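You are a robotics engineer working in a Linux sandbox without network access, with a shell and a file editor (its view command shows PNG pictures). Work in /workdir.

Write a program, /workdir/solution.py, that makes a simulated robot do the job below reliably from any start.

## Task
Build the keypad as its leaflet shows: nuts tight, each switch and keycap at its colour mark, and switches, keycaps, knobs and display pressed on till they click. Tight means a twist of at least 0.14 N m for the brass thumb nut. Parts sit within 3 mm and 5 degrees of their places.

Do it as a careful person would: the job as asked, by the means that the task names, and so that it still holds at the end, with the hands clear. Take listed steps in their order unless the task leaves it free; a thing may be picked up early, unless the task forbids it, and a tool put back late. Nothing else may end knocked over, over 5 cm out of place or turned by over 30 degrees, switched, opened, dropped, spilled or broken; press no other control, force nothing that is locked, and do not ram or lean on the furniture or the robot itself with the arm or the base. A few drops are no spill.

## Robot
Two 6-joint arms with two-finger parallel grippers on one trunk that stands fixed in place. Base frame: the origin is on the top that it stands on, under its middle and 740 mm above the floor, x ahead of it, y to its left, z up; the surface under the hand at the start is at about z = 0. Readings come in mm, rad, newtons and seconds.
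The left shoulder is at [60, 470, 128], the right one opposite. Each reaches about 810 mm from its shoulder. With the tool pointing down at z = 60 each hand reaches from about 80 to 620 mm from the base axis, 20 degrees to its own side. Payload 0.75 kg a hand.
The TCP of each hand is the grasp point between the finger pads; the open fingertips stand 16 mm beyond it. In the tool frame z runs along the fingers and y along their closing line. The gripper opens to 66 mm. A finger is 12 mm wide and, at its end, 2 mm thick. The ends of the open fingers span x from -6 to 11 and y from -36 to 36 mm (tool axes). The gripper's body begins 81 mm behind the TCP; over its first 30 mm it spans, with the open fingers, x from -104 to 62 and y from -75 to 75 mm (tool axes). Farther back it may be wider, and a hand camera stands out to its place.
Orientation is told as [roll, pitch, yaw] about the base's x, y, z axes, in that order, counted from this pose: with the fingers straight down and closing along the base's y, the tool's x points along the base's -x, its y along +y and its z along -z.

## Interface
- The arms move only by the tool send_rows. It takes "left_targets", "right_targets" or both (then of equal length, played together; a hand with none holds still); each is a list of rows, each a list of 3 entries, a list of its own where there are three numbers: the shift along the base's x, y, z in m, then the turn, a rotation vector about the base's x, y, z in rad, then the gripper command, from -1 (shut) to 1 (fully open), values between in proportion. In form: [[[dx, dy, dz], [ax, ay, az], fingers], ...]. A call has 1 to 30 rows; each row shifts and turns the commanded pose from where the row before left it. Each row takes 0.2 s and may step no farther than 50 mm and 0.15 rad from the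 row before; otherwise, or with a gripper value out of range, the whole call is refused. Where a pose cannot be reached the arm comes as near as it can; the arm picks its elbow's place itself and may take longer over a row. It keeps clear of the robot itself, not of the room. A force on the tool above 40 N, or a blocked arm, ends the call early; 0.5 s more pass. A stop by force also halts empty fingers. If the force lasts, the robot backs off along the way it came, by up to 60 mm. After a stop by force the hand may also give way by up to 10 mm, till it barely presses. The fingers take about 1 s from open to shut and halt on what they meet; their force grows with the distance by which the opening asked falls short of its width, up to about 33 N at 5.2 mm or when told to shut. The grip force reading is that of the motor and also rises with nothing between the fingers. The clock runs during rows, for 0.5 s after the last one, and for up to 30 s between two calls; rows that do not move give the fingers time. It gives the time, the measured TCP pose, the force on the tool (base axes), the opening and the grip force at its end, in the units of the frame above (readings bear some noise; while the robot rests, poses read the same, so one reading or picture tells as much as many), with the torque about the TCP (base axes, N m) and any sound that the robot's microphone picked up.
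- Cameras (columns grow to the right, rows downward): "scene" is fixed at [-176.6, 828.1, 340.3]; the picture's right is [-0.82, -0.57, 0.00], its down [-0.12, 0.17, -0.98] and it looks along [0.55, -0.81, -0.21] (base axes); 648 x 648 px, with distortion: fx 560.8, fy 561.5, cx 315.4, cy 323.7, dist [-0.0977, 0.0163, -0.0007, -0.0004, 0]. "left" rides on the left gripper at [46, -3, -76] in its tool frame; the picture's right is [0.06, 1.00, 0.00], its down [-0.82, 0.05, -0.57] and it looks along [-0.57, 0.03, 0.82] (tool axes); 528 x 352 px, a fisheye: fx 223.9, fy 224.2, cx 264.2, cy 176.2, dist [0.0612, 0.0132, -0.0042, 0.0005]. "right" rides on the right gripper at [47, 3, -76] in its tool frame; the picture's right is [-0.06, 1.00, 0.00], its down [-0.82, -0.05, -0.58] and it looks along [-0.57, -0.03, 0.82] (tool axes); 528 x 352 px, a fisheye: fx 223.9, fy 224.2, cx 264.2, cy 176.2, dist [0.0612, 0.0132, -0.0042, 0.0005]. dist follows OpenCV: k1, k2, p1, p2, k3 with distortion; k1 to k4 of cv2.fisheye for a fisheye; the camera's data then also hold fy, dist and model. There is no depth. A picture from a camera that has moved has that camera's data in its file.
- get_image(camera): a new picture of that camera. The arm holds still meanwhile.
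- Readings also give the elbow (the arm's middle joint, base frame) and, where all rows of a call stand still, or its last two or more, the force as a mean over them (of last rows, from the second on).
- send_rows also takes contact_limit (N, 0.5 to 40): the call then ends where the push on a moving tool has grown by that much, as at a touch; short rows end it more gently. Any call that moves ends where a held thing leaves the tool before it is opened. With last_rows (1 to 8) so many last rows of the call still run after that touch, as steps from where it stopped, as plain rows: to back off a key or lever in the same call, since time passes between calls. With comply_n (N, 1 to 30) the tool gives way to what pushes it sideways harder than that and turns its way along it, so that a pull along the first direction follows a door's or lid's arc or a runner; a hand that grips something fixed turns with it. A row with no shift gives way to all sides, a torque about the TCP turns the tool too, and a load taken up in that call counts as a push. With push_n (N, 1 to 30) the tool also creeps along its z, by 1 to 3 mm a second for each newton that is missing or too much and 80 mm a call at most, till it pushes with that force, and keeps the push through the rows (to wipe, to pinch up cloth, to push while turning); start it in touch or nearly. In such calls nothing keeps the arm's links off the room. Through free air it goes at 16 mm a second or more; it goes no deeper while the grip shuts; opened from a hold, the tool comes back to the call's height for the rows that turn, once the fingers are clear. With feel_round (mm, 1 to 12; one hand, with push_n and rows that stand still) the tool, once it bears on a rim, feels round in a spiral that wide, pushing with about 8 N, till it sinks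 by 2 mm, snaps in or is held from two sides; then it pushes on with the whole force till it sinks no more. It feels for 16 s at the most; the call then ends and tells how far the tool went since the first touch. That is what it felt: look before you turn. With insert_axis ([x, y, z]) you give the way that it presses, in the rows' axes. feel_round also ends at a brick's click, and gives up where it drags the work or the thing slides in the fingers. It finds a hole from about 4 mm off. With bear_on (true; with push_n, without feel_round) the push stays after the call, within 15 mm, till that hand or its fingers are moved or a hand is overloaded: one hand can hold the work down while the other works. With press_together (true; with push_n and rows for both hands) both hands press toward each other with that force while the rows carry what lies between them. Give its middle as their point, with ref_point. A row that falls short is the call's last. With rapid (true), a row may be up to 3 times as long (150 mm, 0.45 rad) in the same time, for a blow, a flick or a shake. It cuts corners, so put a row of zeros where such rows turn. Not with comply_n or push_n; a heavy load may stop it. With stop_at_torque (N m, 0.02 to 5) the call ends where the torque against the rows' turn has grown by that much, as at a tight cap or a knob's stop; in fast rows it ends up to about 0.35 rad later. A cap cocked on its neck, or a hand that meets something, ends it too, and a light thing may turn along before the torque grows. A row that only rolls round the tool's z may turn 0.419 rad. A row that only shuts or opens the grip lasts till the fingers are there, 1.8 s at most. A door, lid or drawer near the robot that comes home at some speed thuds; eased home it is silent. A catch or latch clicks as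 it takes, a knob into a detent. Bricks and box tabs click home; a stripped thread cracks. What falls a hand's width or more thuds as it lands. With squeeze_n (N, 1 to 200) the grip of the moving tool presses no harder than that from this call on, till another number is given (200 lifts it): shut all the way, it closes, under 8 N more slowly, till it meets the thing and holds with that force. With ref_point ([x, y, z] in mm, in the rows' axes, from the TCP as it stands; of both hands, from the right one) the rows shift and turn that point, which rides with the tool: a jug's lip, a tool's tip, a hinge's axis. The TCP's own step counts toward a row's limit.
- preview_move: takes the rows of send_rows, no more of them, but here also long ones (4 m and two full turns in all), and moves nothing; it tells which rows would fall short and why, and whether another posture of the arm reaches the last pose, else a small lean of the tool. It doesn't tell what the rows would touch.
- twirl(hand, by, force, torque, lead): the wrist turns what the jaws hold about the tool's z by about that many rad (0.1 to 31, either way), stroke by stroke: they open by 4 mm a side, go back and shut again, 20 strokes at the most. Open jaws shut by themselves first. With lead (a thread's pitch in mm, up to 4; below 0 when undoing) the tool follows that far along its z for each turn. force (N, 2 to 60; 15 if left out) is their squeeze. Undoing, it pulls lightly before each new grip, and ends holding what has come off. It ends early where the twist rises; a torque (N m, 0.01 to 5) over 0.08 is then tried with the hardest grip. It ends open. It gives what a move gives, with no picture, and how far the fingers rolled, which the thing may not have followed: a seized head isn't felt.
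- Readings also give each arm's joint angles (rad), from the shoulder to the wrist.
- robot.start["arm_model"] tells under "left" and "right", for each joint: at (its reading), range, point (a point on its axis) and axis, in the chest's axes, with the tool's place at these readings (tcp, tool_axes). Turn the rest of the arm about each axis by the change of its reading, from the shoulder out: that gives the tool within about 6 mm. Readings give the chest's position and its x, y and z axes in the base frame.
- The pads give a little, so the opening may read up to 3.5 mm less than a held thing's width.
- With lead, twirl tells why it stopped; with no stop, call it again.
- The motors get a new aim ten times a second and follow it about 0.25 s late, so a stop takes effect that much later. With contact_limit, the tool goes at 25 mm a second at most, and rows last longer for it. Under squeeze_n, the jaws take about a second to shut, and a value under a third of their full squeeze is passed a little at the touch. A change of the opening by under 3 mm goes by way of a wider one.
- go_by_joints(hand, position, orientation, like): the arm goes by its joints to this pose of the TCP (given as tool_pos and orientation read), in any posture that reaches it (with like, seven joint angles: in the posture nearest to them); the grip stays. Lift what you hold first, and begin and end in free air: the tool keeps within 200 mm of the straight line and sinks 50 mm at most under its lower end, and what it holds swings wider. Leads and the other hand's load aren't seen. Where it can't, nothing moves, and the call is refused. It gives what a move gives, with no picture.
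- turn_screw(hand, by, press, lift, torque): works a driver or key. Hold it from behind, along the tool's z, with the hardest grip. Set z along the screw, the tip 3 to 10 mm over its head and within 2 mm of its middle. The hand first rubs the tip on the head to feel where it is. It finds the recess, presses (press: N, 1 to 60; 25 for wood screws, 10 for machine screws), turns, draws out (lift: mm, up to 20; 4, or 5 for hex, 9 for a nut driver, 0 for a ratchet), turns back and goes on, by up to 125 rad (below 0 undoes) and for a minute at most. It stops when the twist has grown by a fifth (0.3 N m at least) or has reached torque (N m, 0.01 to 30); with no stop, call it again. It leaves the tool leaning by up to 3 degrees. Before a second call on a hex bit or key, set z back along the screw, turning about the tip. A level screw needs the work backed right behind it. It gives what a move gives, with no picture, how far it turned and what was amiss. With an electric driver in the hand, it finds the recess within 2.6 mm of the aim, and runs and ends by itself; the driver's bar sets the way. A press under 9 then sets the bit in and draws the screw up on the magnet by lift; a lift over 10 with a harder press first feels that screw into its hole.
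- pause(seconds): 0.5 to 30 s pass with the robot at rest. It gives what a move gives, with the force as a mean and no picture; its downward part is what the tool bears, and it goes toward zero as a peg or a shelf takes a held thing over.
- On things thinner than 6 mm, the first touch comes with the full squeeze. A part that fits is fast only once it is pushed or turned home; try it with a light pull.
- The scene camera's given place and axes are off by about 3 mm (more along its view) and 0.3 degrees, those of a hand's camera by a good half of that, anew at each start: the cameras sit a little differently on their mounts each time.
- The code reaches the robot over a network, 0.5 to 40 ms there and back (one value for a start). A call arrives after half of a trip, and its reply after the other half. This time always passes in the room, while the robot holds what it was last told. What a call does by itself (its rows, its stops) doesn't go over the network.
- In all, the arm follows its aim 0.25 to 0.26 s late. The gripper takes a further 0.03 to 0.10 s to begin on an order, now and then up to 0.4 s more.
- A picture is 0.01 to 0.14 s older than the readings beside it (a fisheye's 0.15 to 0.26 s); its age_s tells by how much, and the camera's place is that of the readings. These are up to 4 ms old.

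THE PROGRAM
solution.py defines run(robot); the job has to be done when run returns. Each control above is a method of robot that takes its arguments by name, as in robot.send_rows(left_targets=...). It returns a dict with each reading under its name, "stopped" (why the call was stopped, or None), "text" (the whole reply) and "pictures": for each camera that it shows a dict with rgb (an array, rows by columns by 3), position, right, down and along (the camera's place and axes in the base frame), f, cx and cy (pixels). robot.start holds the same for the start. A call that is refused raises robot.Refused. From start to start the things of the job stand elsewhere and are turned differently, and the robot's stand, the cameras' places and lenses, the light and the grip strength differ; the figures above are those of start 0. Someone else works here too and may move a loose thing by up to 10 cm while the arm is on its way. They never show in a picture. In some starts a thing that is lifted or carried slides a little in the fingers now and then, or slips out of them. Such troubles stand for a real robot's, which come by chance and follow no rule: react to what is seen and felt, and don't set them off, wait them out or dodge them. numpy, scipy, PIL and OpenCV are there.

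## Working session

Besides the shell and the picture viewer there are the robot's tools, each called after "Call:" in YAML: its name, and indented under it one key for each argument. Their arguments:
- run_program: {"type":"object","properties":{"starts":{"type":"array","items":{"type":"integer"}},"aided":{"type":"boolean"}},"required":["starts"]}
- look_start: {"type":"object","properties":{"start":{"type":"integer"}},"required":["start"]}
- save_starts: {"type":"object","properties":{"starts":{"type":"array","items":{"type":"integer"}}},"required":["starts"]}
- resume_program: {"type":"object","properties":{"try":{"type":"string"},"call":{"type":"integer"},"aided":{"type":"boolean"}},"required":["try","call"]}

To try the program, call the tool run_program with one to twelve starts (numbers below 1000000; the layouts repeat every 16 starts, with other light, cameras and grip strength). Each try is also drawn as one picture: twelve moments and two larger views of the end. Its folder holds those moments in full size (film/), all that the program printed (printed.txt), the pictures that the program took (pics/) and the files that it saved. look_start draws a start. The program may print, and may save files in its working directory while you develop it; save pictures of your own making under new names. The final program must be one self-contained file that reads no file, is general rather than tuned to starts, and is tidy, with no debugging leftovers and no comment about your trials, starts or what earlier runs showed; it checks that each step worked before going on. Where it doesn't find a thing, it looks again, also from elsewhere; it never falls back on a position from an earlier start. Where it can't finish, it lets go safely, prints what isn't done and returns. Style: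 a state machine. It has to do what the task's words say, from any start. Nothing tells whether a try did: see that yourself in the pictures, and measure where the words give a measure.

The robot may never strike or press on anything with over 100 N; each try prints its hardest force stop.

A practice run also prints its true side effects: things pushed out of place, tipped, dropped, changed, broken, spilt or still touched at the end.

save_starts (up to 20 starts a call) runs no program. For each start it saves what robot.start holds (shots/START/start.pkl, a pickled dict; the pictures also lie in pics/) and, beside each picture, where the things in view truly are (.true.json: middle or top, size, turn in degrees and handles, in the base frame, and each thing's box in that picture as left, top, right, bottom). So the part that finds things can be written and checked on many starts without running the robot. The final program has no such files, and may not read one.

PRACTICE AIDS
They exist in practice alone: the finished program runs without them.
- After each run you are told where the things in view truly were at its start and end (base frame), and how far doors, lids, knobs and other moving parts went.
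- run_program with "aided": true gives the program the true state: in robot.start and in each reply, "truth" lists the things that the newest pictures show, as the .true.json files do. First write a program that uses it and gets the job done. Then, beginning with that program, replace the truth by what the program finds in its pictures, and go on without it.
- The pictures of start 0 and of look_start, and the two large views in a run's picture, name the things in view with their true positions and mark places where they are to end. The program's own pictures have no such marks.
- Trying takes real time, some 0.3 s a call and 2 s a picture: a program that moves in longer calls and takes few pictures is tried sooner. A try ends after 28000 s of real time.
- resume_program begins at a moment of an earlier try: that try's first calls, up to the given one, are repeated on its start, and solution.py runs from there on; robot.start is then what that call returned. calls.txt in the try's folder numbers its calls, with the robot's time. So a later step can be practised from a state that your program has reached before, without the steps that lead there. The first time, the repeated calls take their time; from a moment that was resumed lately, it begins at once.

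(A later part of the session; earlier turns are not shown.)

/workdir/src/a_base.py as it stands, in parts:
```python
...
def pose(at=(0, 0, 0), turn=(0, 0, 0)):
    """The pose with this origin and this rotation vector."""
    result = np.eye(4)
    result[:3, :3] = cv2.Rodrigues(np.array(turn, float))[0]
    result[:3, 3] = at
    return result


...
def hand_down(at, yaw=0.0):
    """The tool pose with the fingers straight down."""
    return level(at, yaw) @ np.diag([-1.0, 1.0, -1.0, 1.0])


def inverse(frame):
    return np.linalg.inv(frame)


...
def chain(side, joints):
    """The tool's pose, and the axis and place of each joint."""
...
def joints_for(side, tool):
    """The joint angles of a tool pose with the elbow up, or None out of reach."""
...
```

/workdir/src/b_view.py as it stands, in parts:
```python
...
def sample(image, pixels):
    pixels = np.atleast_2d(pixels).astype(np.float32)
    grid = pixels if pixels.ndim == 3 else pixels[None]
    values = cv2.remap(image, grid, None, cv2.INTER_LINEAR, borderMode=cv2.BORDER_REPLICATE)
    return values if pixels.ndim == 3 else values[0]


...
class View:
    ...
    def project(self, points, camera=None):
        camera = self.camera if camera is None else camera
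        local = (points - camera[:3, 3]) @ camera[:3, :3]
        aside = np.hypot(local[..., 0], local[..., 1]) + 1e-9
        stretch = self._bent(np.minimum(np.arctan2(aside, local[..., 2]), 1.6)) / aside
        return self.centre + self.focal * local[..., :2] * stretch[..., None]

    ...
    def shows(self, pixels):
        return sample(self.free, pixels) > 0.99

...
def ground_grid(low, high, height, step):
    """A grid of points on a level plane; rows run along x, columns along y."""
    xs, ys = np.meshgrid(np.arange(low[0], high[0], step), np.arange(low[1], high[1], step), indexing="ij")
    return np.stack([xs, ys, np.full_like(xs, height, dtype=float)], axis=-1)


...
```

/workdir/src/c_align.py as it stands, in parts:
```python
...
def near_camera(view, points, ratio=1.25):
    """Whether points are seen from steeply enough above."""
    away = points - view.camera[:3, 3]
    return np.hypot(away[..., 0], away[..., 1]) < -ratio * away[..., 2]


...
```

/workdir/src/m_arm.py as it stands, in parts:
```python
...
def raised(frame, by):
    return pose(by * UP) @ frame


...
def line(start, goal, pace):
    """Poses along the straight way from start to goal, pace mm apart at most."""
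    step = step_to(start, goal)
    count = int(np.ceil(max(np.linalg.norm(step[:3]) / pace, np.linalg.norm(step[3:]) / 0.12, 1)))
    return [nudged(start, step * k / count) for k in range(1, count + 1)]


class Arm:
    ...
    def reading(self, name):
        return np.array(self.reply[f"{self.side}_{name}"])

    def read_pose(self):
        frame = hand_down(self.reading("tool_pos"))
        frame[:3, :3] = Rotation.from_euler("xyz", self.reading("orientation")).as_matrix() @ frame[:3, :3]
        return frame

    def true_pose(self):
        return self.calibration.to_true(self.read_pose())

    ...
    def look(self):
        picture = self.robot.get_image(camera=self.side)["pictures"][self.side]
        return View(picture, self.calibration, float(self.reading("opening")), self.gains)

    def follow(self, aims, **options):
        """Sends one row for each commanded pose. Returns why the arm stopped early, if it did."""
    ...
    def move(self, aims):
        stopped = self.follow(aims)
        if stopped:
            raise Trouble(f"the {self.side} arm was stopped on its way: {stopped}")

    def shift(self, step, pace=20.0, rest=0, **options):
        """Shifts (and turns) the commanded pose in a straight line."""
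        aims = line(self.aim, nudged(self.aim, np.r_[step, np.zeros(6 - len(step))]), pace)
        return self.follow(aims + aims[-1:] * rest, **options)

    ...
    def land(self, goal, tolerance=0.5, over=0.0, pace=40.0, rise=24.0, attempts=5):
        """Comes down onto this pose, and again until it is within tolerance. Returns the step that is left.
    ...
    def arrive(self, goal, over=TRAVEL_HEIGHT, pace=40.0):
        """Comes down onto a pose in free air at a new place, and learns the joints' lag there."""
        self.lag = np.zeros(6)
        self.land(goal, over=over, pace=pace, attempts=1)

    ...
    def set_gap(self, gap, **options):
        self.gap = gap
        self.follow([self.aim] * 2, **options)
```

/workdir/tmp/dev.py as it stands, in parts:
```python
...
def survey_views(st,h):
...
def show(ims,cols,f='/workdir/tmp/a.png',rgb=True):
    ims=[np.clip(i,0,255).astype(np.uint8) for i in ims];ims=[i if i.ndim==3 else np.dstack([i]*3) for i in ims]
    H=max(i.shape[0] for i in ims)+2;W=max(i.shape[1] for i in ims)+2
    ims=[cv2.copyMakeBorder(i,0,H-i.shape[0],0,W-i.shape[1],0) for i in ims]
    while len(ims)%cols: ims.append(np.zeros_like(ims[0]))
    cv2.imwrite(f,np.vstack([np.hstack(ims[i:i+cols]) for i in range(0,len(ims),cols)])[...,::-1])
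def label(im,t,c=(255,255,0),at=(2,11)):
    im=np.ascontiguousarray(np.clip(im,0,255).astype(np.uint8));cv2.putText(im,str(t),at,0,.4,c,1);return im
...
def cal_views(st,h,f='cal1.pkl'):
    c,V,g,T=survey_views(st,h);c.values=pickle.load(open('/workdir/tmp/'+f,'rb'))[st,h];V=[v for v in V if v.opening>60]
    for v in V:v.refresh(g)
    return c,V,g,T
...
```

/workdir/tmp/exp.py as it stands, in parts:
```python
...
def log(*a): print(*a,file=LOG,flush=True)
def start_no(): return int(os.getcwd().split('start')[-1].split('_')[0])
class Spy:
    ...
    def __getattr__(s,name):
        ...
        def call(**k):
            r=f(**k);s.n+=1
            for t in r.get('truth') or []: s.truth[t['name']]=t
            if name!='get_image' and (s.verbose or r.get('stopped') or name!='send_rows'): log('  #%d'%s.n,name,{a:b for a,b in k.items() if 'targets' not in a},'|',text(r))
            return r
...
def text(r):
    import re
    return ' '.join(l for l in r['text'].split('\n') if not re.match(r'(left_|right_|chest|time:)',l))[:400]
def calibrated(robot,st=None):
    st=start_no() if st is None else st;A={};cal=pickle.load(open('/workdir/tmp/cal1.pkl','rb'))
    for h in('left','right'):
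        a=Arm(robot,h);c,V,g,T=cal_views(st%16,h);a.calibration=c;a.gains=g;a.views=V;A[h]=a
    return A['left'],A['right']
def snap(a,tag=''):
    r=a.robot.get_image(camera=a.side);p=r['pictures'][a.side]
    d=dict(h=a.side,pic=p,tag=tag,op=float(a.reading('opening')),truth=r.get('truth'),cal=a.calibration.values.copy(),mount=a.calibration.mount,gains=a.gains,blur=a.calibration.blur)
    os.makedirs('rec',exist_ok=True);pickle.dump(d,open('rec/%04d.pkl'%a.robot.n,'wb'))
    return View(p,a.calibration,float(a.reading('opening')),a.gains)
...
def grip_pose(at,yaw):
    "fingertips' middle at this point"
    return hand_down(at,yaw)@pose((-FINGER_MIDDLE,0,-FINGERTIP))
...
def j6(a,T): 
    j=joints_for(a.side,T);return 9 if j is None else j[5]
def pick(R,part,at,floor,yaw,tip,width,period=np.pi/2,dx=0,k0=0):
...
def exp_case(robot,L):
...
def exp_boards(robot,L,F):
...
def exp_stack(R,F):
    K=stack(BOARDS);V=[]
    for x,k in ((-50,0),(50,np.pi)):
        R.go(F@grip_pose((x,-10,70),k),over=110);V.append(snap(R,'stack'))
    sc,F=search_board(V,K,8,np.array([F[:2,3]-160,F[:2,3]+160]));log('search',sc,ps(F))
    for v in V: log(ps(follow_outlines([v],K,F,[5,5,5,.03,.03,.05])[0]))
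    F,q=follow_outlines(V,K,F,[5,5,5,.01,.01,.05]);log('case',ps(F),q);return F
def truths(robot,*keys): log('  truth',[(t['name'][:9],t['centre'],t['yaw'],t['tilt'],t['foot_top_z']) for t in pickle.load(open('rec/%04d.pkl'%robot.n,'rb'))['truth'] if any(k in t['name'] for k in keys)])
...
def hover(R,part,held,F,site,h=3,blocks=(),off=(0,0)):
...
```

```bash
cd /workdir; grep -n "nut" runs/018_start2/log.txt | head -3; sed -n '/KEPT/,$p' runs/018_start2/log.txt | cut -c1-330 | head -75
```

```text
21:look ('nut', 'brass', 0) [ 398.73 -168.81    8.  ] [0. 0. 0.]
57:look ('nut', 'brass', 0) [ 385.49 -225.51    8.  ] [0. 0. 0.]
KEPT 83
look ('nut', 'brass', 0) [ 398.73 -168.81    8.  ] [0. 0. 0.]
pre [ 398.67 -168.61    8.14] [0. 0. 0.]
#91 shut t=150.7 true [ 397.83 -169.73   26.68] aim-read [ 0.59  3.07  1.71  1.98  3.45 -1.19] F [-0.5 -1.4  3.2] op 18.2 33.4 
held [ 1.23  0.03 -0.99] [-0.39  1.71  0.02] in tool [-2.43 -0.1  19.53] [ 180.     -1.73 -145.62]
case [290.44 -16.3   11.28] [  0.19  -0.18 -27.67] 0.8497109826589595
#96 hover t=159.9 true [218.44   4.23  55.21] aim-read [ -1.95   2.24   0.04   4.32 -20.15  -8.07] F [ 1.3 -0.2  0.7] op 18.2 33.5 
case [290.3  -16.51  11.14] [  0.13  -0.08 -27.68] 0.8650306748466258 part [-0.78  0.15  2.73] [-0.03 -0.02  0.13]
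#99 hover2 t=164.8 true [218.24   3.83  54.34] aim-read [ -2.56   2.87   2.35  11.49 -19.07  -0.39] F [0.8 1.4 0.8] op 18.2 32.5 
  #100 send_rows {} | right joints allow a turn about the tool's z of: [4.363, -1.571]
#100 down t=165.7 true [217.85   3.92  52.42] aim-read [ -2.16   2.77   1.25   7.93 -17.25  -1.42] F [ 0.1 -0.4  0.9] op 18.2 33.1 
   at [-0.03  0.37 -0.11] [-0.    0.13 -0.05]
  #101 send_rows {} | right joints allow a turn about the tool's z of: [4.363, -1.571]
#101 down t=166.6 true [217.65   4.12  51.02] aim-read [ -1.96   2.57  -0.35   7.91 -17.26   0.58] F [-0.2 -0.9  6.6] op 18.2 33.2 
   at [ 0.24  0.28 -1.52] [-0.    0.13 -0.16]
  #102 send_rows {} | right joints allow a turn about the tool's z of: [4.363, -1.571]
#102 down t=167.6 true [217.55   4.12  50.92] aim-read [ -1.86   2.57  -3.25   7.91 -17.26   0.58] F [-0.6 -2.  11.7] op 18.1 33.0 
   at [ 0.33  0.33 -1.62] [-0.    0.13 -0.16]
  truth [('keypad ca', [296.0, -17.0, 20.0], -27.0, 0, [8.0, 32.0]), ('brass thu', [221.0, 4.0, 37.0], -142.0, 0, [31.0, 44.0]), ('brass thu', [391.0, -222.0, 15.0], -88.0, 0, [8.0, 21.0])]
  #104 twirl {'hand': 'right', 'by': 6.3, 'force': 15, 'torque': 0.16, 'lead': 0.8} | fingers rolled: 6.301 strokes: 3
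#104 twirled t=192.4 true [215.76   5.92  51.12] aim-read [   -0.06     0.77    -3.45    56.46    87.3  -3138.41] F [ 1.6  2.  -1. ] op 49.3 0.1 
   at [-2.01 -0.13 -1.41] [ -0.29   0.15 179.82]
  truth [('keypad ca', [296.0, -17.0, 20.0], -27.0, 0, [8.0, 32.0]), ('brass thu', [221.0, 5.0, 37.0], -134.0, 0, [30.0, 43.0]), ('brass thu', [391.0, -222.0, 15.0], -88.0, 0, [8.0, 21.0])]
  #106 twirl {'hand': 'right', 'by': 6.3, 'force': 15, 'torque': 0.16, 'lead': 0.8} | fingers rolled: 4.014 strokes: 2 stopped: the grip shut on nothing
#106 twirled t=264.5 true [205.73  18.08  40.87] aim-read [ 10.14 -11.43   6.65 -25.   -50.28 890.97] F [-0.9 -1.8  1.1] op 0.0 12.8 the grip shut on nothing
   at [ 16.47  -8.61 -11.61] [ -0.2   -0.76 -51.23]
  truth [('keypad ca', [296.0, -25.0, 20.0], -24.0, 0, [8.0, 32.0]), ('brass thu', [221.0, -8.0, 36.0], 8.0, 0, [30.0, 43.0]), ('brass thu', [391.0, -222.0, 15.0], -88.0, 0, [8.0, 21.0])]
  #108 twirl {'hand': 'right', 'by': 15, 'force': 15, 'torque': 0.16, 'lead': 0.8} | fingers rolled: 0.0 strokes: 0 stopped: the jaws are shut, and hold nothing
#108 twirled t=266.6 true [205.83  18.08  40.97] aim-read [ 10.04 -11.43   6.55 -25.   -50.28 890.97] F [-0.9 -1.3  1.3] op 0.0 13.0 the jaws are shut, and hold nothing
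   at [ 16.38  -8.66 -11.51] [ -0.2   -0.76 -51.23]
  truth [('keypad ca', [296.0, -25.0, 20.0], -24.0, 0, [8.0, 32.0]), ('brass thu', [221.0, -8.0, 36.0], 8.0, 0, [30.0, 43.0]), ('brass thu', [391.0, -222.0, 15.0], -88.0, 0, [8.0, 21.0])]
  #110 twirl {'hand': 'right', 'by': 15, 'force': 15, 'torque': 0.16, 'lead': 0.8} | fingers rolled: 0.0 strokes: 0 stopped: the jaws are shut, and hold nothing
#110 twirled t=268.6 true [205.83  17.98  40.97] aim-read [ 10.04 -11.33   6.55 -25.   -50.28 890.97] F [-1.4 -0.5  0.9] op 0.0 13.2 the jaws are shut, and hold nothing
   at [ 16.33  -8.57 -11.51] [ -0.2   -0.76 -51.23]
  truth [('keypad ca', [296.0, -25.0, 20.0], -24.0, 0, [8.0, 32.0]), ('brass thu', [221.0, -8.0, 36.0], 8.0, 0, [30.0, 43.0]), ('brass thu', [391.0, -222.0, 15.0], -88.0, 0, [8.0, 21.0])]
  #112 send_rows {} | right joints allow a turn about the tool's z of: [3.491, -2.443]
#113  t=269.6 true [207.8   16.82  70.  ] aim-read [-2.    1.2  11.1  19.66 -6.12  5.72] F [ 0.  -0.5 -1.7] op 30.1 0.1 
look ('nut', 'brass', 0) [ 385.49 -225.51    8.  ] [0. 0. 0.]
pre [ 386.07 -225.88    5.31] [0. 0. 0.]
#121 shut t=281.9 true [ 385.66 -225.76   25.32] aim-read [-3.44 -1.82 -9.02  5.11 20.47  3.4 ] F [-0.1 -1.   3.8] op 0.1 25.6 
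held [ 0.14  0.55 -0.13] [0.08 0.08 0.  ] in tool [-0.77  0.07 20.14] [-179.73    0.06 -145.3 ]
case [287.27 -22.79  10.23] [  0.15  -0.09 -24.86] 0.49489795918367346
#130 hover t=298.9 true [349.71 -68.48  56.73] aim-read [-4.82 -1.3  -6.8  36.69 10.3   6.78] F [-0.4  1.   0.3] op 0.1 26.4 
case [287.11 -23.13  10.96] [  0.21  -0.11 -24.36] 0.6342857142857142 part [ 0.77 -0.29  3.46] [-0.12 -0.08 -0.18]
  #132 send_rows {} | right joints allow a turn about the tool's z of: [1.571, -4.363]
#132 down t=299.9 true [349.41 -68.29  54.33] aim-read [-4.52 -1.5  -7.4  37.09 11.21  6.8 ] F [ 0.1 -0.2  1.6] op 0.1 25.6 
   at [ 0.31 -0.24  1.13] [-0.05 -0.22 -0.17]
  #133 send_rows {} | right joints allow a turn about the tool's z of: [1.571, -4.363]
#133 down t=300.9 true [349.81 -67.99  51.71] aim-read [-4.92 -1.8  -7.8  35.26 12.01  6.8 ] F [ 0.2 -0.3  2. ] op 0.1 26.2 
   at [ 0.54  0.23 -1.48] [ 0.06 -0.22 -0.17]
  #134 send_rows {} | right joints allow a turn about the tool's z of: [1.571, -4.363]
#134 down t=301.8 true [349.11 -67.99  48.21] aim-read [-4.22 -1.8  -7.3  35.26 12.01  6.8 ] F [0.4 0.8 1.3] op 0.1 25.7 
   at [-0.1  -0.08 -4.98] [ 0.06 -0.22 -0.17]
  truth [('keypad ca', [296.0, -25.0, 20.0], -24.0, 0, [8.0, 32.0]), ('brass thu', [221.0, -8.0, 36.0], 8.0, 0, [30.0, 43.0]), ('brass thu', [475.0, -203.0, 15.0], -85.0, 0, [8.0, 21.0])]
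  #136 twirl {'hand': 'right', 'by': 6.3, 'force': 15, 'torque': 0.16, 'lead': 0.8} | fingers rolled: 0.0 strokes: 0 stopped: the jaws are shut, and hold nothing
#136 twirled t=303.9 true [348.91 -68.2   47.72] aim-read [-4.02 -1.6  -6.8  37.09 11.21  6.8 ] F [ 0.2 -0.4  1.5] op 0.1 25.8 the jaws are shut, and hold nothing
   at [-0.2  -0.39 -5.47] [-0.05 -0.22 -0.17]
  truth [('keypad ca', [296.0, -25.0, 20.0], -24.0, 0, [8.0, 32.0]), ('brass thu', [221.0, -8.0, 36.0], 8.0, 0, [30.0, 43.0]), ('brass thu', [475.0, -203.0, 15.0], -85.0, 0, [8.0, 21.0])]
  #138 twirl {'hand': 'right', 'by': 6.3, 'force': 15, 'torque': 0.16, 'lead': 0.8} | fingers rolled: 0.0 strokes: 0 stopped: the jaws are shut, and hold nothing
#138 twirled t=306.0 true [348.52 -68.2   47.12] aim-read [-3.62 -1.6  -6.2  37.09 11.21  6.8 ] F [ 0.3 -0.3  1. ] op 0.1 25.5 the jaws are shut, and hold nothing
   at [-0.56 -0.55 -6.07] [-0.05 -0.22 -0.17]
  truth [('keypad ca', [296.0, -25.0, 20.0], -24.0, 0, [8.0, 32.0]), ('brass thu', [221.0, -8.0, 36.0], 8.0, 0, [30.0, 43.0]), ('brass thu', [475.0, -203.0, 15.0], -85.0, 0, [8.0, 21.0])]
  #140 twirl {'hand': 'right', 'by': 15, 'force': 15, 'torque': 0.16, 'lead': 0.8} | fingers rolled: 0.0 strokes: 0 stopped: the jaws are shut, and hold nothing
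#140 twirled t=308.0 true [348.32 -68.3   46.73] aim-read [-3.42 -1.5  -5.8  38.92 10.43  5.8 ] F [-0.3  0.   1.2] op 0.1 25.6 the jaws are shut, and hold nothing
   at [-0.7  -0.77 -6.46] [-0.17 -0.22 -0.12]
  truth [('keypad ca', [296.0, -25.0, 20.0], -24.0, 0, [8.0, 32.0]), ('brass thu', [221.0, -8.0, 36.0], 8.0, 0, [30.0, 43.0]), ('brass thu', [475.0, -203.0, 15.0], -85.0, 0, [8.0, 21.0])]
  #142 twirl {'hand': 'right', 'by': 15, 'force': 15, 'torque': 0.16, 'lead': 0.8} | fingers rolled: 0.0 strokes: 0 stopped: the jaws are shut, and hold nothing
#142 twirled t=310.1 true [348.42 -68.3   46.12] aim-read [-3.52 -1.5  -5.2  38.92 10.45  4.8 ] F [0.4 0.  0.5] op 0.1 25.8 the jaws are shut, and hold nothing
   at [-0.61 -0.73 -7.06] [-0.17 -0.22 -0.06]
  truth [('keypad ca', [296.0, -25.0, 20.0], -24.0, 0, [8.0, 32.0]), ('brass thu', [221.0, -8.0, 36.0], 8.0, 0, [30.0, 43.0]), ('brass thu', [475.0, -203.0, 15.0], -85.0, 0, [8.0, 21.0])]
  #144 send_rows {} | right joints allow a turn about the tool's z of: [1.571, -4.363]
#145  t=311.1 true [347.04 -70.68  69.2 ] aim-read [  1.4    2.4   17.1   25.07 -17.54   2.27] F [ 0.9  0.6 -2. ] op 30.3 0.0 
look ('switch', 'red', 0) [ 223.84 -313.16    8.  ] [  0.     0.   103.63]
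pre [ 224.12 -312.81    6.67] [  0.     0.   103.25]
#152 shut t=322.2 true [ 226.16 -313.34   29.19] aim-read [  0.87  -0.75  -4.88 -11.58  -7.69   3.6 ] F [-0.3 -0.1  0.7] op 14.5 33.2 
```

```bash
cd /workdir; sed -n '/KEPT/,$p' runs/018_start2/log.txt | tail -n +76 | grep -v "send_rows {} | right joints allow a turn about the tool's z of: \[[-0-9., ]*\]$" | sed -e "s/right joints allow a turn about the tool's z of: \[[-0-9., ]*\]//" -e 's/aim-read \[\( *[-0-9.]* *[-0-9.]* *[-0-9.]*\)[^]]*\]/lag[\1]/' -e 's/true \[[^]]*\]//' | awk '{ if ($1=="at") printf "%s", $0; else printf "\n%s", $0 }' | tr -s ' ' | cut -c1-300
```

```text
held [-1.09 0.53 -0.1 ] [ 3. 0.59 -0.41] in tool [ 2.32 -0.1 22.63] [-177.17 -0.57 90.55]
case [292.19 -25.22 11.81] [ 0.24 -0.08 -24.49] 0.896551724137931
#157 hover t=332.1 lag[ -1.56 0.17 -2.6] F [-0.4 0. 0.5] op 14.5 33.3 
case [292.19 -25.15 11.74] [ 0.27 -0.02 -24.75] 0.8707865168539326 part [ 0.61 -0.02 3.43] [ 0.09 -0.01 0.45]
#159 down t=333.6 lag[ -1.66 -0.73 -2.5] F [0.9 0.1 1.8] op 14.5 33.3 at [-0.44 -0.53 -0.94] [0.12 0.07 0.47]
#160 down t=334.9 lag[ -0.76 -1.03 -1.9] F [-0.1 0.2 1.5] op 14.5 32.8 at [-0.26 -1.44 -5.54] [ 0.18 -0.04 0.59]
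#161 down t=336.2 lag[ -0.86 -1.33 -5.5] F [-0.8 -0.7 10.3] op 14.5 33.5 at [-0.62 -1.48 -5.95] [0.18 0.07 0.59]
#162 down t=337.6 lag[-0.96 -1.53 -9.5] F [-0.8 -4.2 13.3] op 14.5 33.1 at [-0.89 -1.47 -5.96] [0.18 0.18 0.58]
#163 down t=338.9 lag[ -0.56 -1.63 -13.3] F [-1.8 -6. 17.1] op 14.5 32.9 at [-0.88 -1.87 -6.17] [0.18 0.36 0.51]
#164 down t=340.2 lag[ -0.56 -1.63 -17.2] F [-2.9 -7.7 19.9] op 14.5 33.1 at [-0.99 -1.91 -6.29] [0.11 0.64 0.56]
#165 down t=341.6 lag[ -0.46 -1.63 -21.1] F [-3.9 -9.7 24.2] op 14.5 32.9 at [-0.99 -1.97 -6.4 ] [0.17 0.76 0.55]
#166 down t=342.9 lag[ -0.36 -1.63 -24.9] F [ -4.9 -10.1 28.7] op 14.5 32.4 at [-1.06 -2.07 -6.62] [0.16 1.05 0.54]
#167 down t=344.2 lag[ -0.36 -1.83 -28.8] F [ -5.9 -13.9 34.9] op 14.4 33.0 at [-1.28 -2.15 -6.73] [0.16 1.16 0.53]
 #168 send_rows {} | stops so far: 1, the hardest at 44 N stopped in row 3 (right hand): the force on the tool passed its limit at 44 N (the readings are from after the stop); the commanded pose is now the measured one
#168 down t=345.4 lag[ 0. 0. 0.] F [-0.3 -0.9 3.3] op 14.5 33.2 stopped in row 3 (right hand): the force on the tool passed its limit at 44 N (the readings are from after the stop); the commanded pose is now the measured one at [-1.36 -1.87 -6.23] [0.1 1.27 0.41]
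 truth [('keypad ca', [296.0, -25.0, 20.0], -24.0, 1, [7.0, 33.0]), ('red key s', [248.0, -19.0, 30.0], -114.0, 4, [22.0, 39.0]), ('red keyca', [320.0, -170.0, 13.0], -101.0, 0, [8.0, 18.0])]
 #170 send_rows {} | stops so far: 1, the hardest at 44 N
 #171 send_rows {} | stops so far: 1, the hardest at 44 N
 truth [('keypad ca', [297.0, -25.0, 20.0], -24.0, 0, [8.0, 32.0]), ('red key s', [248.0, -19.0, 31.0], -114.0, 0, [23.0, 38.0]), ('red keyca', [320.0, -170.0, 13.0], -101.0, 0, [8.0, 18.0])]
 #173 send_rows {} | the right upper arm leant on something, up to 42 N hardest press of base, trunk or arm so far: 41 N stops so far: 2, the hardest at 44 N stopped in row 13 (right hand): the arm was blocked (upper arm on something outside); the commanded pose is now the measured one
Traceback (most recent call last):
 File "solution.py", line 23, in run
 held=pick(R,part,np.array(t['centre'][:2])-(4,1),t['foot_top_z'][0],t['yaw'],tip,w)
 File "<string>", line 59, in pick
 File "/workdir/src/m_arm.py", line 139, in arrive
 self.land(goal, over=over, pace=pace, attempts=1)
 ~~~~~~~~~^^^^^^^^^^^^^^^^^^^^^^^^^^^^^^^^^^^^^^^^
 File "/workdir/src/m_arm.py", line 129, in land
 self.move(way + [above] + line(above, raised(aim, 12), 7) + line(raised(aim, 12), aim, 4) + [aim])
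 ~~~~~~~~~^^^^^^^^^^^^^^^^^^^^^^^^^^^^^^^^^^^^^^^^^^^^^^^^^^^^^^^^^^^^^^^^^^^^^^^^^^^^^^^^^^^^^^^^^
 File "/workdir/src/m_arm.py", line 80, in move
 raise Trouble(f"the {self.side} arm was stopped on its way: {stopped}")
<run_path>.Trouble: the right arm was stopped on its way: stopped in row 13 (right hand): the arm was blocked (upper arm on something outside); the commanded pose is now the measured one

look ('switch', 'green', 0) [ 278.79 -352.15 8. ] [ 0. 0. -88.31]
pre [ 278.69 -351.71 8.03] [ 0. 0. -88.31]
#184 shut t=371.4 lag[ 3.24 -2.88 -3.82] F [-0.3 -0.6 0.4] op 14.3 33.4 
held [ 1.33 -0.47 -1.07] [-1.78 -0.55 -0.72] in tool [ 2.18 -0.03 22.95] [178.3 0.49 -89.38]
case [292.14 -25.2 9.97] [ 0.3 -0.01 -24.48] 0.8657407407407407
#191 hover t=384.4 lag[ 0.51 -2.56 -1.33] F [0.5 0.6 1.4] op 14.3 32.7 
case [292.33 -24.86 10.28] [ 0.34 0.02 -24.2 ] 0.8080808080808081 part [ 0.44 -0.2 2.8 ] [ 0.13 -0.01 -0.42]
 #193 send_rows {} | hardest press of base, trunk or arm so far: 41 N stops so far: 2, the hardest at 44 N
#193 down t=385.8 lag[ 0.41 -3.26 -1.53] F [-0.2 0.5 0.9] op 14.3 33.4 at [-0.26 -0.56 -0.99] [ 0.22 0.15 -0.42]
 #194 send_rows {} | hardest press of base, trunk or arm so far: 41 N stops so far: 2, the hardest at 44 N
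#194 down t=387.2 lag[ 0.41 -3.46 -2.73] F [0.6 0.6 3.8] op 14.3 33.3 at [-0.47 -0.59 -3.81] [ 0.33 0.27 -0.41]
 #195 send_rows {'push_n': 15, 'feel_round': 3} | the right tool went since the first touch: [0.4, 0.4, -1.0] heard: snap hardest press of base, trunk or arm so far: 41 N stops so far: 2, the hardest at 44 N stopped in row 8 (right hand): it sank and bears again, or is held from two sides; the comma
#195 pushed t=389.1 lag[ 0. 0. 0.] F [-0.5 0.4 4.7] op 14.3 33.0 stopped in row 8 (right hand): it sank and bears again, or is held from two sides; the commanded pose is now the measured one at [-0.74 -0.49 -5.21] [-0.2 0.54 -0.47]
 truth [('keypad ca', [297.0, -25.0, 20.0], -24.0, 1, [7.0, 33.0]), ('green key', [317.0, -50.0, 29.0], -114.0, 1, [21.0, 37.0])]
 #197 send_rows {} | hardest press of base, trunk or arm so far: 41 N stops so far: 2, the hardest at 44 N
 #198 send_rows {} | hardest press of base, trunk or arm so far: 41 N stops so far: 2, the hardest at 44 N
 truth [('keypad ca', [297.0, -25.0, 20.0], -24.0, 0, [8.0, 32.0]), ('green key', [317.0, -51.0, 29.0], -114.0, 0, [22.0, 37.0])]
look ('cap', 'red', 0) [ 314.33 -170.04 8. ] [ 0. 0. -100.73]
pre [ 314.26 -169.99 8.81] [ 0. 0. -100.75]
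#208 shut t=407.0 lag[ -2.36 -1.3 -8.09] F [ 0.5 -0.9 1.2] op 16.5 33.2 
held [-1.58 0.32 -1.7 ] [-0.2 0.59 -0.77] in tool [ 1.14 -0.32 20.14] [179.86 -0.86 0.68]
case [292.49 -25.17 12.54] [ 0.44 -0.11 -24.56] 0.7798165137614679
#214 hover t=417.6 lag[ -3.12 -2.05 -6.33] F [1.1 0.6 1.1] op 16.5 32.5 
case [292.27 -25.05 12.11] [ 0.51 -0.22 -24.81] 0.8 part [ 1.11 -0.36 2.51] [-0.1 0. 0.16]
#219 hover2 t=427.4 lag[ -3.75 -1.93 -6.29] F [ 1.2 -0.2 1.6] op 16.5 32.1 
 #220 send_rows {} | hardest press of base, trunk or arm so far: 41 N stops so far: 2, the hardest at 44 N
#220 down t=428.8 lag[ -3.45 -1.33 -7.19] F [0.5 0.6 1.8] op 16.5 32.8 at [ 0.5 -0.66 -0.82] [0.2 0.1 0.26]
 #221 send_rows {} | heard: snap hardest press of base, trunk or arm so far: 41 N stops so far: 2, the hardest at 44 N
#221 down t=430.1 lag[ -3.35 -2.23 -9.19] F [0.6 0.5 7.7] op 16.5 32.5 at [ 0.03 0.19 -2.85] [0.48 0.11 0.26]
 #222 send_rows {} | hardest press of base, trunk or arm so far: 41 N stops so far: 2, the hardest at 44 N
#222 down t=431.5 lag[ -3.85 -3.43 -13.09] F [ 0.7 1.3 10.9] op 16.5 33.2 at [-0.02 1.65 -3. ] [0.94 0.12 0.21]
 #223 send_rows {} | heard: snap hardest press of base, trunk or arm so far: 41 N stops so far: 2, the hardest at 44 N
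#223 down t=432.8 lag[ -1.65 -3.63 -14.29] F [-0.6 -1.1 14. ] op 16.5 33.0 at [-2.09 0.85 -5.78] [0.83 0.12 0.44]
 #224 send_rows {} | hardest press of base, trunk or arm so far: 41 N stops so far: 2, the hardest at 44 N
#224 down t=434.1 lag[ -1.65 -3.73 -18.29] F [-2.2 -4.2 16.4] op 16.5 32.8 at [-2.13 0.96 -5.78] [0.88 0.12 0.44]
 #225 send_rows {} | hardest press of base, trunk or arm so far: 41 N stops so far: 2, the hardest at 44 N
#225 down t=435.5 lag[ -1.65 -3.73 -22.19] F [-2.4 -5.5 20.5] op 16.5 33.0 at [-2.13 1.04 -5.9 ] [1.11 0.12 0.44]
 #226 send_rows {} | heard: pop hardest press of base, trunk or arm so far: 41 N stops so far: 2, the hardest at 44 N
#226 down t=436.8 lag[ -1.95 -4.53 -25.59] F [-3.6 -6.4 23.8] op 16.5 33.5 at [-2.2 1.99 -6.53] [1.4 0.13 0.44]
 #227 send_rows {} | hardest press of base, trunk or arm so far: 41 N stops so far: 2, the hardest at 44 N
#227 down t=438.1 lag[ -1.85 -4.73 -29.09] F [-5.4 -9.1 27.1] op 16.5 33.2 at [-2.37 2.16 -7.03] [1.52 0.13 0.45]
 #228 send_rows {} | hardest press of base, trunk or arm so far: 41 N stops so far: 2, the hardest at 44 N
#228 down t=439.5 lag[ -1.85 -4.83 -28.89] F [-3.7 -8. 24.9] op 16.4 32.9 at [ -2.4 2.31 -11.26] [1.8 0.08 0.45]
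 #229 send_rows {} | hardest press of base, trunk or arm so far: 41 N stops so far: 2, the hardest at 44 N
#229 down t=440.8 lag[ -2.05 -5.03 -30.19] F [-3.6 -9. 26. ] op 16.5 33.0 at [ -2.31 2.55 -13.97] [1.8 0.08 0.45]
 truth [('keypad ca', [297.0, -25.0, 20.0], -24.0, 2, [6.0, 34.0]), ('red key s', [248.0, -17.0, 28.0], -114.0, 2, [21.0, 36.0]), ('red keyca', [247.0, -18.0, 37.0], -24.0, 3, [32.0, 42.0])]
 #231 send_rows {} | hardest press of base, trunk or arm so far: 41 N stops so far: 2, the hardest at 44 N
 #232 send_rows {} | hardest press of base, trunk or arm so far: 41 N stops so far: 2, the hardest at 44 N
 truth [('keypad ca', [297.0, -24.0, 20.0], -24.0, 0, [8.0, 32.0]), ('red key s', [247.0, -20.0, 32.0], -115.0, 8, [24.0, 40.0]), ('red keyca', [247.0, -21.0, 41.0], -24.0, 8, [35.0, 47.0])]
look ('cap', 'blue', 0) [ 295.97 -268.69 8. ] [ 0. 0. -38.46]
pre [ 296.27 -268.1 6.42] [ 0. 0. -38.67]
#240 shut t=455.9 lag[ -1.71 3.31 20.11] F [2.2 0.1 6.8] op 16.6 32.3 
held [ 2.3 0.78 -0.32] [ 0.3 -0.31 -0.51] in tool [ 3.28 -0.17 19.62] [-179.73 0.37 -89.33]
case [292.37 -24.36 11.89] [ 0.51 -0.15 -24.59] 0.7272727272727273
#246 hover t=466.8 lag[ -1.35 3.47 24.19] F [1.4 0.1 1. ] op 16.5 33.4 
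case [292.39 -24.14 11.61] [ 0.55 -0.11 -24.65] 0.7322175732217573 part [-0.37 -1.01 2.6 ] [-0.01 0.22 0.11]
#252 hover2 t=478.6 lag[ -1.21 4.22 25.24] F [0.8 1.1 0.8] op 16.5 33.3 
 #253 send_rows {} | hardest press of base, trunk or arm so far: 41 N stops so far: 2, the hardest at 44 N
#253 down t=479.9 lag[ -1.01 4.02 23.84] F [-0.2 0.2 1.9] op 16.5 32.9 at [-0.59 0.19 -1.54] [-0.02 -0.37 0.05]
 #254 send_rows {} | hardest press of base, trunk or arm so far: 41 N stops so far: 2, the hardest at 44 N
#254 down t=481.2 lag[ -1.01 3.72 23.04] F [0.7 0.3 0.3] op 16.5 33.5 at [-0.35 0.32 -4.75] [-0.02 -0.37 0.05]
 #255 send_rows {'push_n': 15} | hardest press of base, trunk or arm so far: 41 N stops so far: 2, the hardest at 44 N
#255 pushed t=487.8 lag[-1.11 3.02 31.44] F [-2.3 -5.7 16.5] op 16.5 32.5 at [ 0.4 0.49 -13.2 ] [-0.12 -0.82 0.17]
 truth [('keypad ca', [297.0, -24.0, 20.0], -24.0, 1, [7.0, 33.0]), ('blue key ', [41.0, -315.0, 7.0], -144.0, 0, [0.0, 15.0]), ('blue keyc', [284.0, -35.0, 31.0], 66.0, 1, [26.0, 36.0])]
 #257 send_rows {} | hardest press of base, trunk or arm so far: 41 N stops so far: 2, the hardest at 44 N
 #258 send_rows {} | hardest press of base, trunk or arm so far: 41 N stops so far: 2, the hardest at 44 N
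 truth [('keypad ca', [297.0, -24.0, 20.0], -24.0, 0, [8.0, 32.0]), ('blue key ', [41.0, -315.0, 7.0], -144.0, 0, [0.0, 15.0]), ('blue keyc', [284.0, -35.0, 31.0], 66.0, 0, [27.0, 36.0])]
Traceback (most recent call last):
 File "solution.py", line 21, in run
 robot.verbose=False;part=(kind,c,0);t=[t for k,t in T.items() if c in k and kind in k][0]
 ~~~~~~~~~~~~~~~~~~~~~~~~~~~~~~~~~~~~~~~~~~~~~~~~^^^
IndexError: list index out of range
```

```bash
cd /workdir
ls runs/018_start2 runs/018_start2/film; sed -n '170,176p' runs/018_start2/calls.txt | cut -c1-200
```

```text
runs/018_start2:
calls.txt
film
film.png
keep83.pkl
log.txt
pics
printed.txt
rec
solution.py

runs/018_start2/film:
00_0s.png
01_21s.png
02_45s.png
03_66s.png
04_85s.png
05_110s.png
06_145s.png
07_192s.png
08_294s.png
09_347s.png
10_429s.png
11_491s.png
170 346.5 s send_rows
171 347.4 s send_rows
172 347.5 s get_image
173 350.6 s send_rows
174 355.9 s send_rows
175 355.9 s get_image
176 358.6 s send_rows
```

View /workdir/runs/018_start2/film.png

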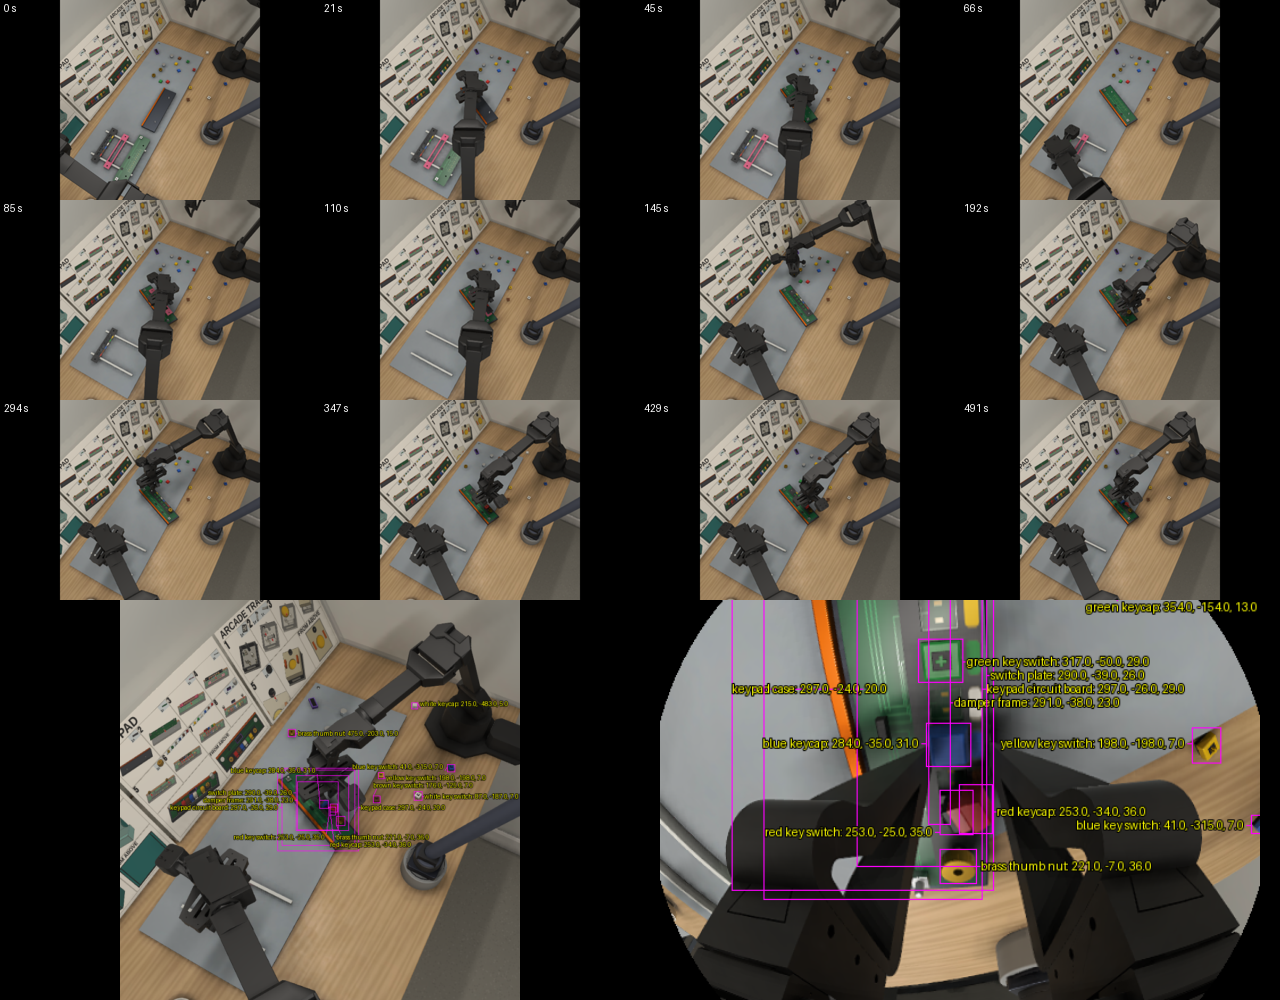

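```bash
cd /workdir; cat > tmp/t18.py <<'E'
exec(open('/workdir/tmp/dev.py').read())
ims=[]
for st in (2,0,5,8,11,14):
    c,V,g,T=cal_views(st,'right')
    G=ground_grid((-100,-900),(600,-300),0,3.0);S=[]
    for v in V:
        uv=v.project(G);im=sample(v.rgb,uv);im[~(v.shows(uv)&near_camera(v,G,2.5))]=np.nan;S.append(im)
    m=np.nan_to_num(np.nanmedian(S,0)).astype(np.uint8).copy()
    for y in (-800,-700,-600,-500): cv2.line(m,(int((y+900)/3),0),(int((y+900)/3),8),(255,0,0),1)
    ims.append(label(m,st,at=(2,22)))
show(ims,6)
for r,z in ((156,30),(156,100),(200,30),(200,100),(250,100),(300,100)):
    j=joints_for('right',hand_down((60,-470+r,z)));print(r,z,j,chain('right',j)[2][2])
E
python3 tmp/t18.py 2>&1 | grep -v -i warn; tail -5 runs/018_start2/printed.txt | cut -c1-300
```

```text
  m=np.nan_to_num(np.nanmedian(S,0)).astype(np.uint8).copy()
156 30 [ 1.57 -0.43  2.71 -0.    0.86  1.57] [  60.   -541.48  425.38]
156 100 [ 1.57 -0.61  2.55 -0.    1.2   1.57] [  60.   -593.96  407.61]
200 30 [ 1.57 -0.26  2.58  0.    0.83  1.57] [  60.   -490.55  433.16]
200 100 [ 1.57 -0.44  2.44 -0.    1.14  1.57] [  60.   -542.57  425.12]
250 100 [ 1.57 -0.26  2.29 -0.    1.11  1.57] [  60.   -488.67  433.28]
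300 100 [ 1.57 -0.09  2.12  0.    1.11  1.57] [  60.   -439.16  432.29]
```

View /workdir/tmp/a.png

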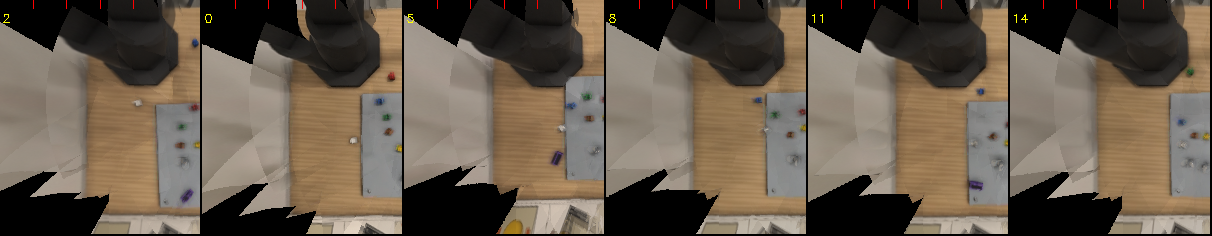

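```bash
cd /workdir; python3 - <<'E'
s=open('tmp/exp.py').read()
s=s.replace("return ' '.join(l for l in r['text'].split('\\n') if not re.match(r'(left_|right_|chest|time:)',l))[:400]","return ' '.join(l for l in r['text'].split('\\n') if not re.match(r'(left_|right_|chest|time:|stops so far|hardest press|(left|right) joints allow)',l))[:400]")
s=s.replace("if name!='get_image' and (s.verbose or r.get('stopped') or name!='send_rows'):","if name!='get_image' and text(r).strip():")
open('tmp/exp.py','w').write(s)
E
cat > solution.py <<'E'
exec(open('/workdir/tmp/exp.py').read())
import traceback
def roll(R,by,step=.41,rest=0,down=0,**o):
    n=int(np.ceil(abs(by)/step));A=[raised(R.aim@pose(turn=(0,0,by*k/n)),-down*k/n) for k in range(1,n+1)]
    return R.follow(A+A[-1:]*rest,**o)
def run(robot):
    robot=Spy(robot);L,R=calibrated(robot);st=start_no();T=survey_views(st,'right')[3];D=[]
    def rec(tag): D.append((tag,R.aim.copy(),R.read_pose(),R.reading('contact_force'),R.reading('torque'),R.reading('joint angles')));pickle.dump(D,open('D.pkl','wb'))
    if st==2:
        R.gap=66;R.go(hand_down((60,-250,100),0),over=100)
        for i in range(14):
            s=R.shift((0,-5,0),5,rest=1);j=joints_for('right',R.read_pose());log('wall',j,-470+300*np.sin(j[1])*np.sin(j[0]))
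            if s or 'leant' in R.reply['text']: break
        R.shift((0,60,0))
        for at in ((300,100),(420,-60)):
            at=np.array(at)*1.;
            if at[1]>0: at=np.array((190.,-30))
            R.gap=0;R.arrive(grip_pose((*at,30),0));R.land(grip_pose((*at,12),0),2)
            for i in range(12):
                R.shift((0,0,-3),3,rest=3);rec('z')
                if R.reading('contact_force')[2]>17: break
            for ax,a in ((0,3),(1,3),(3,.03),(4,.03),(5,.03)):
                for sg in (1,-1,-1,1): R.shift(np.eye(6)[ax]*a*sg,rest=3);rec(ax)
            R.shift((0,0,100))
        R.gap=66;R.go(hand_down((300,-300,150)),over=100)
    for i in range(3):
        try: F=exp_case(robot,L);break
        except Trouble: return
    F=exp_boards(robot,L,F);F=exp_stack(R,F)
    def where(tag): log('  ',tag,'#%d'%robot.n,'j6 %.3f'%j6(R,R.read_pose()),'aim6 %.3f'%j6(R,R.aim),'at',(inverse(F@site)@R.true_pose()@held)[:3,3],'F',R.reading('contact_force'),'T',R.reading('torque'),'op',R.reading('opening'),R.reading('finger_force'))
    for x,t in zip(STUD_X,[t for n,t in T.items() if 'nut' in n]):
        part=('nut','brass',0);R.follow([R.aim],squeeze_n=200)
        held=pick(R,part,np.array(t['centre'][:2])-(4,1),8,0,4,19.6,period=.3,dx=2.5)
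        if R.reading('opening')<10: R.gap=40;continue
        F,site,held=hover(R,part,held,F,pose((x,STUD_Y,STUD_TOP)))
        for i in range(4):
            R.shift((0,0,-2),2,rest=1);where('down')
            if R.reading('contact_force')[2]>4: break
        snap(R,'down');truths(robot,'nut','case')
        for i in range(14):
            R.set_gap(0,squeeze_n=8 if x<0 else 12);base=R.aim
            by=2.5-j6(R,R.aim);s=roll(R,by,rest=2,down=.8*by/6.28,stop_at_torque=.08 if x<0 else .15);where('rolled')
            if s: break
            R.set_gap(28);roll(R,-4.7);where('back');snap(R,'back');truths(robot,'nut','case')
        snap(R,'stop');truths(robot,'nut','case')
        R.aim=R.aim;R.set_gap(28);a=j6(R,R.aim);R.move(line(R.aim,base@pose(turn=(0,0,a-j6(R,base))),5));roll(R,-1-a,rest=2);where('free');roll(R,.1,.02,rest=3);where('free+')
        R.set_gap(0,squeeze_n=200);R.follow([R.aim]*3);where('shut')
        for i in range(16 if x<0 else 40):
            roll(R,.03,.015,rest=3);where('tight')
            if i%4==3: snap(R,'t');truths(robot,'nut','case')
            if 'crack' in R.reply['text']: break
        R.set_gap(30);R.shift((0,0,40));snap(R,'up');truths(robot,'nut','case')
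E
```

```text
(no output)
```

Call:
run_program:
  starts: [2,3]
  aided: true

```text
start 2: the program ran to its end; ended at 474 s after 321 calls; force stops 0; side effects: none; picture: runs/019_start2/film.png
truly, at the start (base frame, mm): keypad case middle [275.0, 1.0, 20.0], turned -88.0 degrees; keypad circuit board middle [256.0, 281.0, 29.0], turned -88.0 degrees; damper frame middle [337.0, 284.0, 22.0], turned -88.0 degrees; switch plate middle [401.0, 286.0, 21.0], turned -88.0 degrees; brass thumb nut middle [405.0, -168.0, 15.0], turned 97.0 degrees; brass thumb nut middle [391.0, -222.0, 15.0], turned -88.0 degrees; red key switch middle [229.0, -314.0, 15.0], turned 103.0 degrees; brown key switch middle [176.0, -125.0, 7.0], turned 34.0 degrees; blue key switch middle [41.0, -315.0, 7.0], turned -144.0 degrees; white key switch middle [87.0, -187.0, 7.0], turned -8.0 degrees; green key switch middle [284.0, -352.0, 15.0], turned -88.0 degrees; yellow key switch middle [198.0, -198.0, 7.0], turned 116.0 degrees; red keycap middle [320.0, -170.0, 13.0], turned -101.0 degrees; brown keycap middle [338.0, -354.0, 13.0], turned -88.0 degrees; blue keycap middle [301.0, -269.0, 13.0], turned -39.0 degrees; white keycap middle [215.0, -483.0, 5.0], turned -72.0 degrees
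truly, at the end (base frame, mm): keypad case middle [290.0, -18.0, 20.0], turned -31.0 degrees; keypad circuit board middle [288.0, -20.0, 29.0], turned -31.0 degrees; damper frame middle [281.0, -31.0, 23.0], turned -31.0 degrees; switch plate middle [282.0, -32.0, 26.0], turned -32.0 degrees; brass thumb nut middle [235.0, 34.0, 31.0], turned -45.0 degrees; brass thumb nut middle [358.0, -40.0, 31.0], turned 139.0 degrees; red key switch middle [229.0, -314.0, 15.0], turned 103.0 degrees; brown key switch middle [176.0, -125.0, 7.0], turned 34.0 degrees; blue key switch middle [41.0, -315.0, 7.0], turned -144.0 degrees; white key switch middle [87.0, -187.0, 7.0], turned -8.0 degrees; green key switch middle [284.0, -352.0, 15.0], turned -88.0 degrees; yellow key switch middle [198.0, -198.0, 7.0], turned 116.0 degrees; red keycap middle [320.0, -170.0, 13.0], turned -101.0 degrees; brown keycap middle [338.0, -354.0, 13.0], turned -88.0 degrees; blue keycap middle [301.0, -269.0, 13.0], turned -39.0 degrees; white keycap middle [215.0, -483.0, 5.0], turned -72.0 degrees

start 3: the program crashed; ended at 42 s after 26 calls; force stops 0; side effects: none; picture: runs/019_start3/film.png
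truly, at the start (base frame, mm): keypad case middle [427.0, 59.0, 20.0], turned -77.0 degrees; keypad circuit board middle [248.0, 290.0, 29.0], turned -90.0 degrees; damper frame middle [329.0, 290.0, 22.0], turned -90.0 degrees; switch plate middle [392.0, 290.0, 21.0], turned -90.0 degrees; brass thumb nut middle [388.0, -111.0, 15.0], turned 173.0 degrees; brass thumb nut middle [431.0, -200.0, 15.0], turned 64.0 degrees; red key switch middle [267.0, -272.0, 15.0], turned -69.0 degrees; brown key switch middle [234.0, -145.0, 15.0], turned -156.0 degrees; blue key switch middle [253.0, -390.0, 15.0], turned -90.0 degrees; white key switch middle [220.0, -242.0, 15.0], turned -159.0 degrees; green key switch middle [186.0, -335.0, 15.0], turned 176.0 degrees; yellow key switch middle [245.0, -190.0, 15.0], turned 17.0 degrees; red keycap middle [307.0, -201.0, 13.0], turned -90.0 degrees; brown keycap middle [331.0, -355.0, 13.0], turned -91.0 degrees; blue keycap middle [307.0, -250.0, 13.0], turned -90.0 degrees; white keycap middle [288.0, -424.0, 11.0], turned 165.0 degrees
truly, at the end (base frame, mm): keypad case middle [304.0, -9.0, 20.0], turned -28.0 degrees; keypad circuit board middle [241.0, 296.0, 29.0], turned -90.0 degrees; damper frame middle [329.0, 290.0, 22.0], turned -90.0 degrees; switch plate middle [392.0, 290.0, 21.0], turned -90.0 degrees; brass thumb nut middle [388.0, -111.0, 15.0], turned 173.0 degrees; brass thumb nut middle [431.0, -200.0, 15.0], turned 64.0 degrees; red key switch middle [267.0, -272.0, 15.0], turned -69.0 degrees; brown key switch middle [234.0, -145.0, 15.0], turned -156.0 degrees; blue key switch middle [253.0, -390.0, 15.0], turned -90.0 degrees; white key switch middle [220.0, -242.0, 15.0], turned -159.0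 degrees; green key switch middle [186.0, -335.0, 15.0], turned 176.0 degrees; yellow key switch middle [245.0, -190.0, 15.0], turned 17.0 degrees; red keycap middle [307.0, -201.0, 13.0], turned -90.0 degrees; brown keycap middle [331.0, -355.0, 13.0], turned -91.0 degrees; blue keycap middle [307.0, -250.0, 13.0], turned -90.0 degrees; white keycap middle [288.0, -424.0, 11.0], turned 165.0 degrees
Traceback (most recent call last):
  File "solution.py", line 29, in run
    F=exp_boards(robot,L,F);F=exp_stack(R,F)
  File "<string>", line 86, in exp_boards
  File "/workdir/src/m_arm.py", line 117, in go
    self.move(self.way_to(self.to_read(goal), over, pace))
    ~~~~~~~~~^^^^^^^^^^^^^^^^^^^^^^^^^^^^^^^^^^^^^^^^^^^^^
  File "/workdir/src/m_arm.py", line 80, in move
    raise Trouble(f"the {self.side} arm was stopped on its way: {stopped}")
<run_path>.Trouble: the left arm was stopped on its way: stopped in row 8 (left hand): the held thing left the tool; the commanded pose is now the measured one
```

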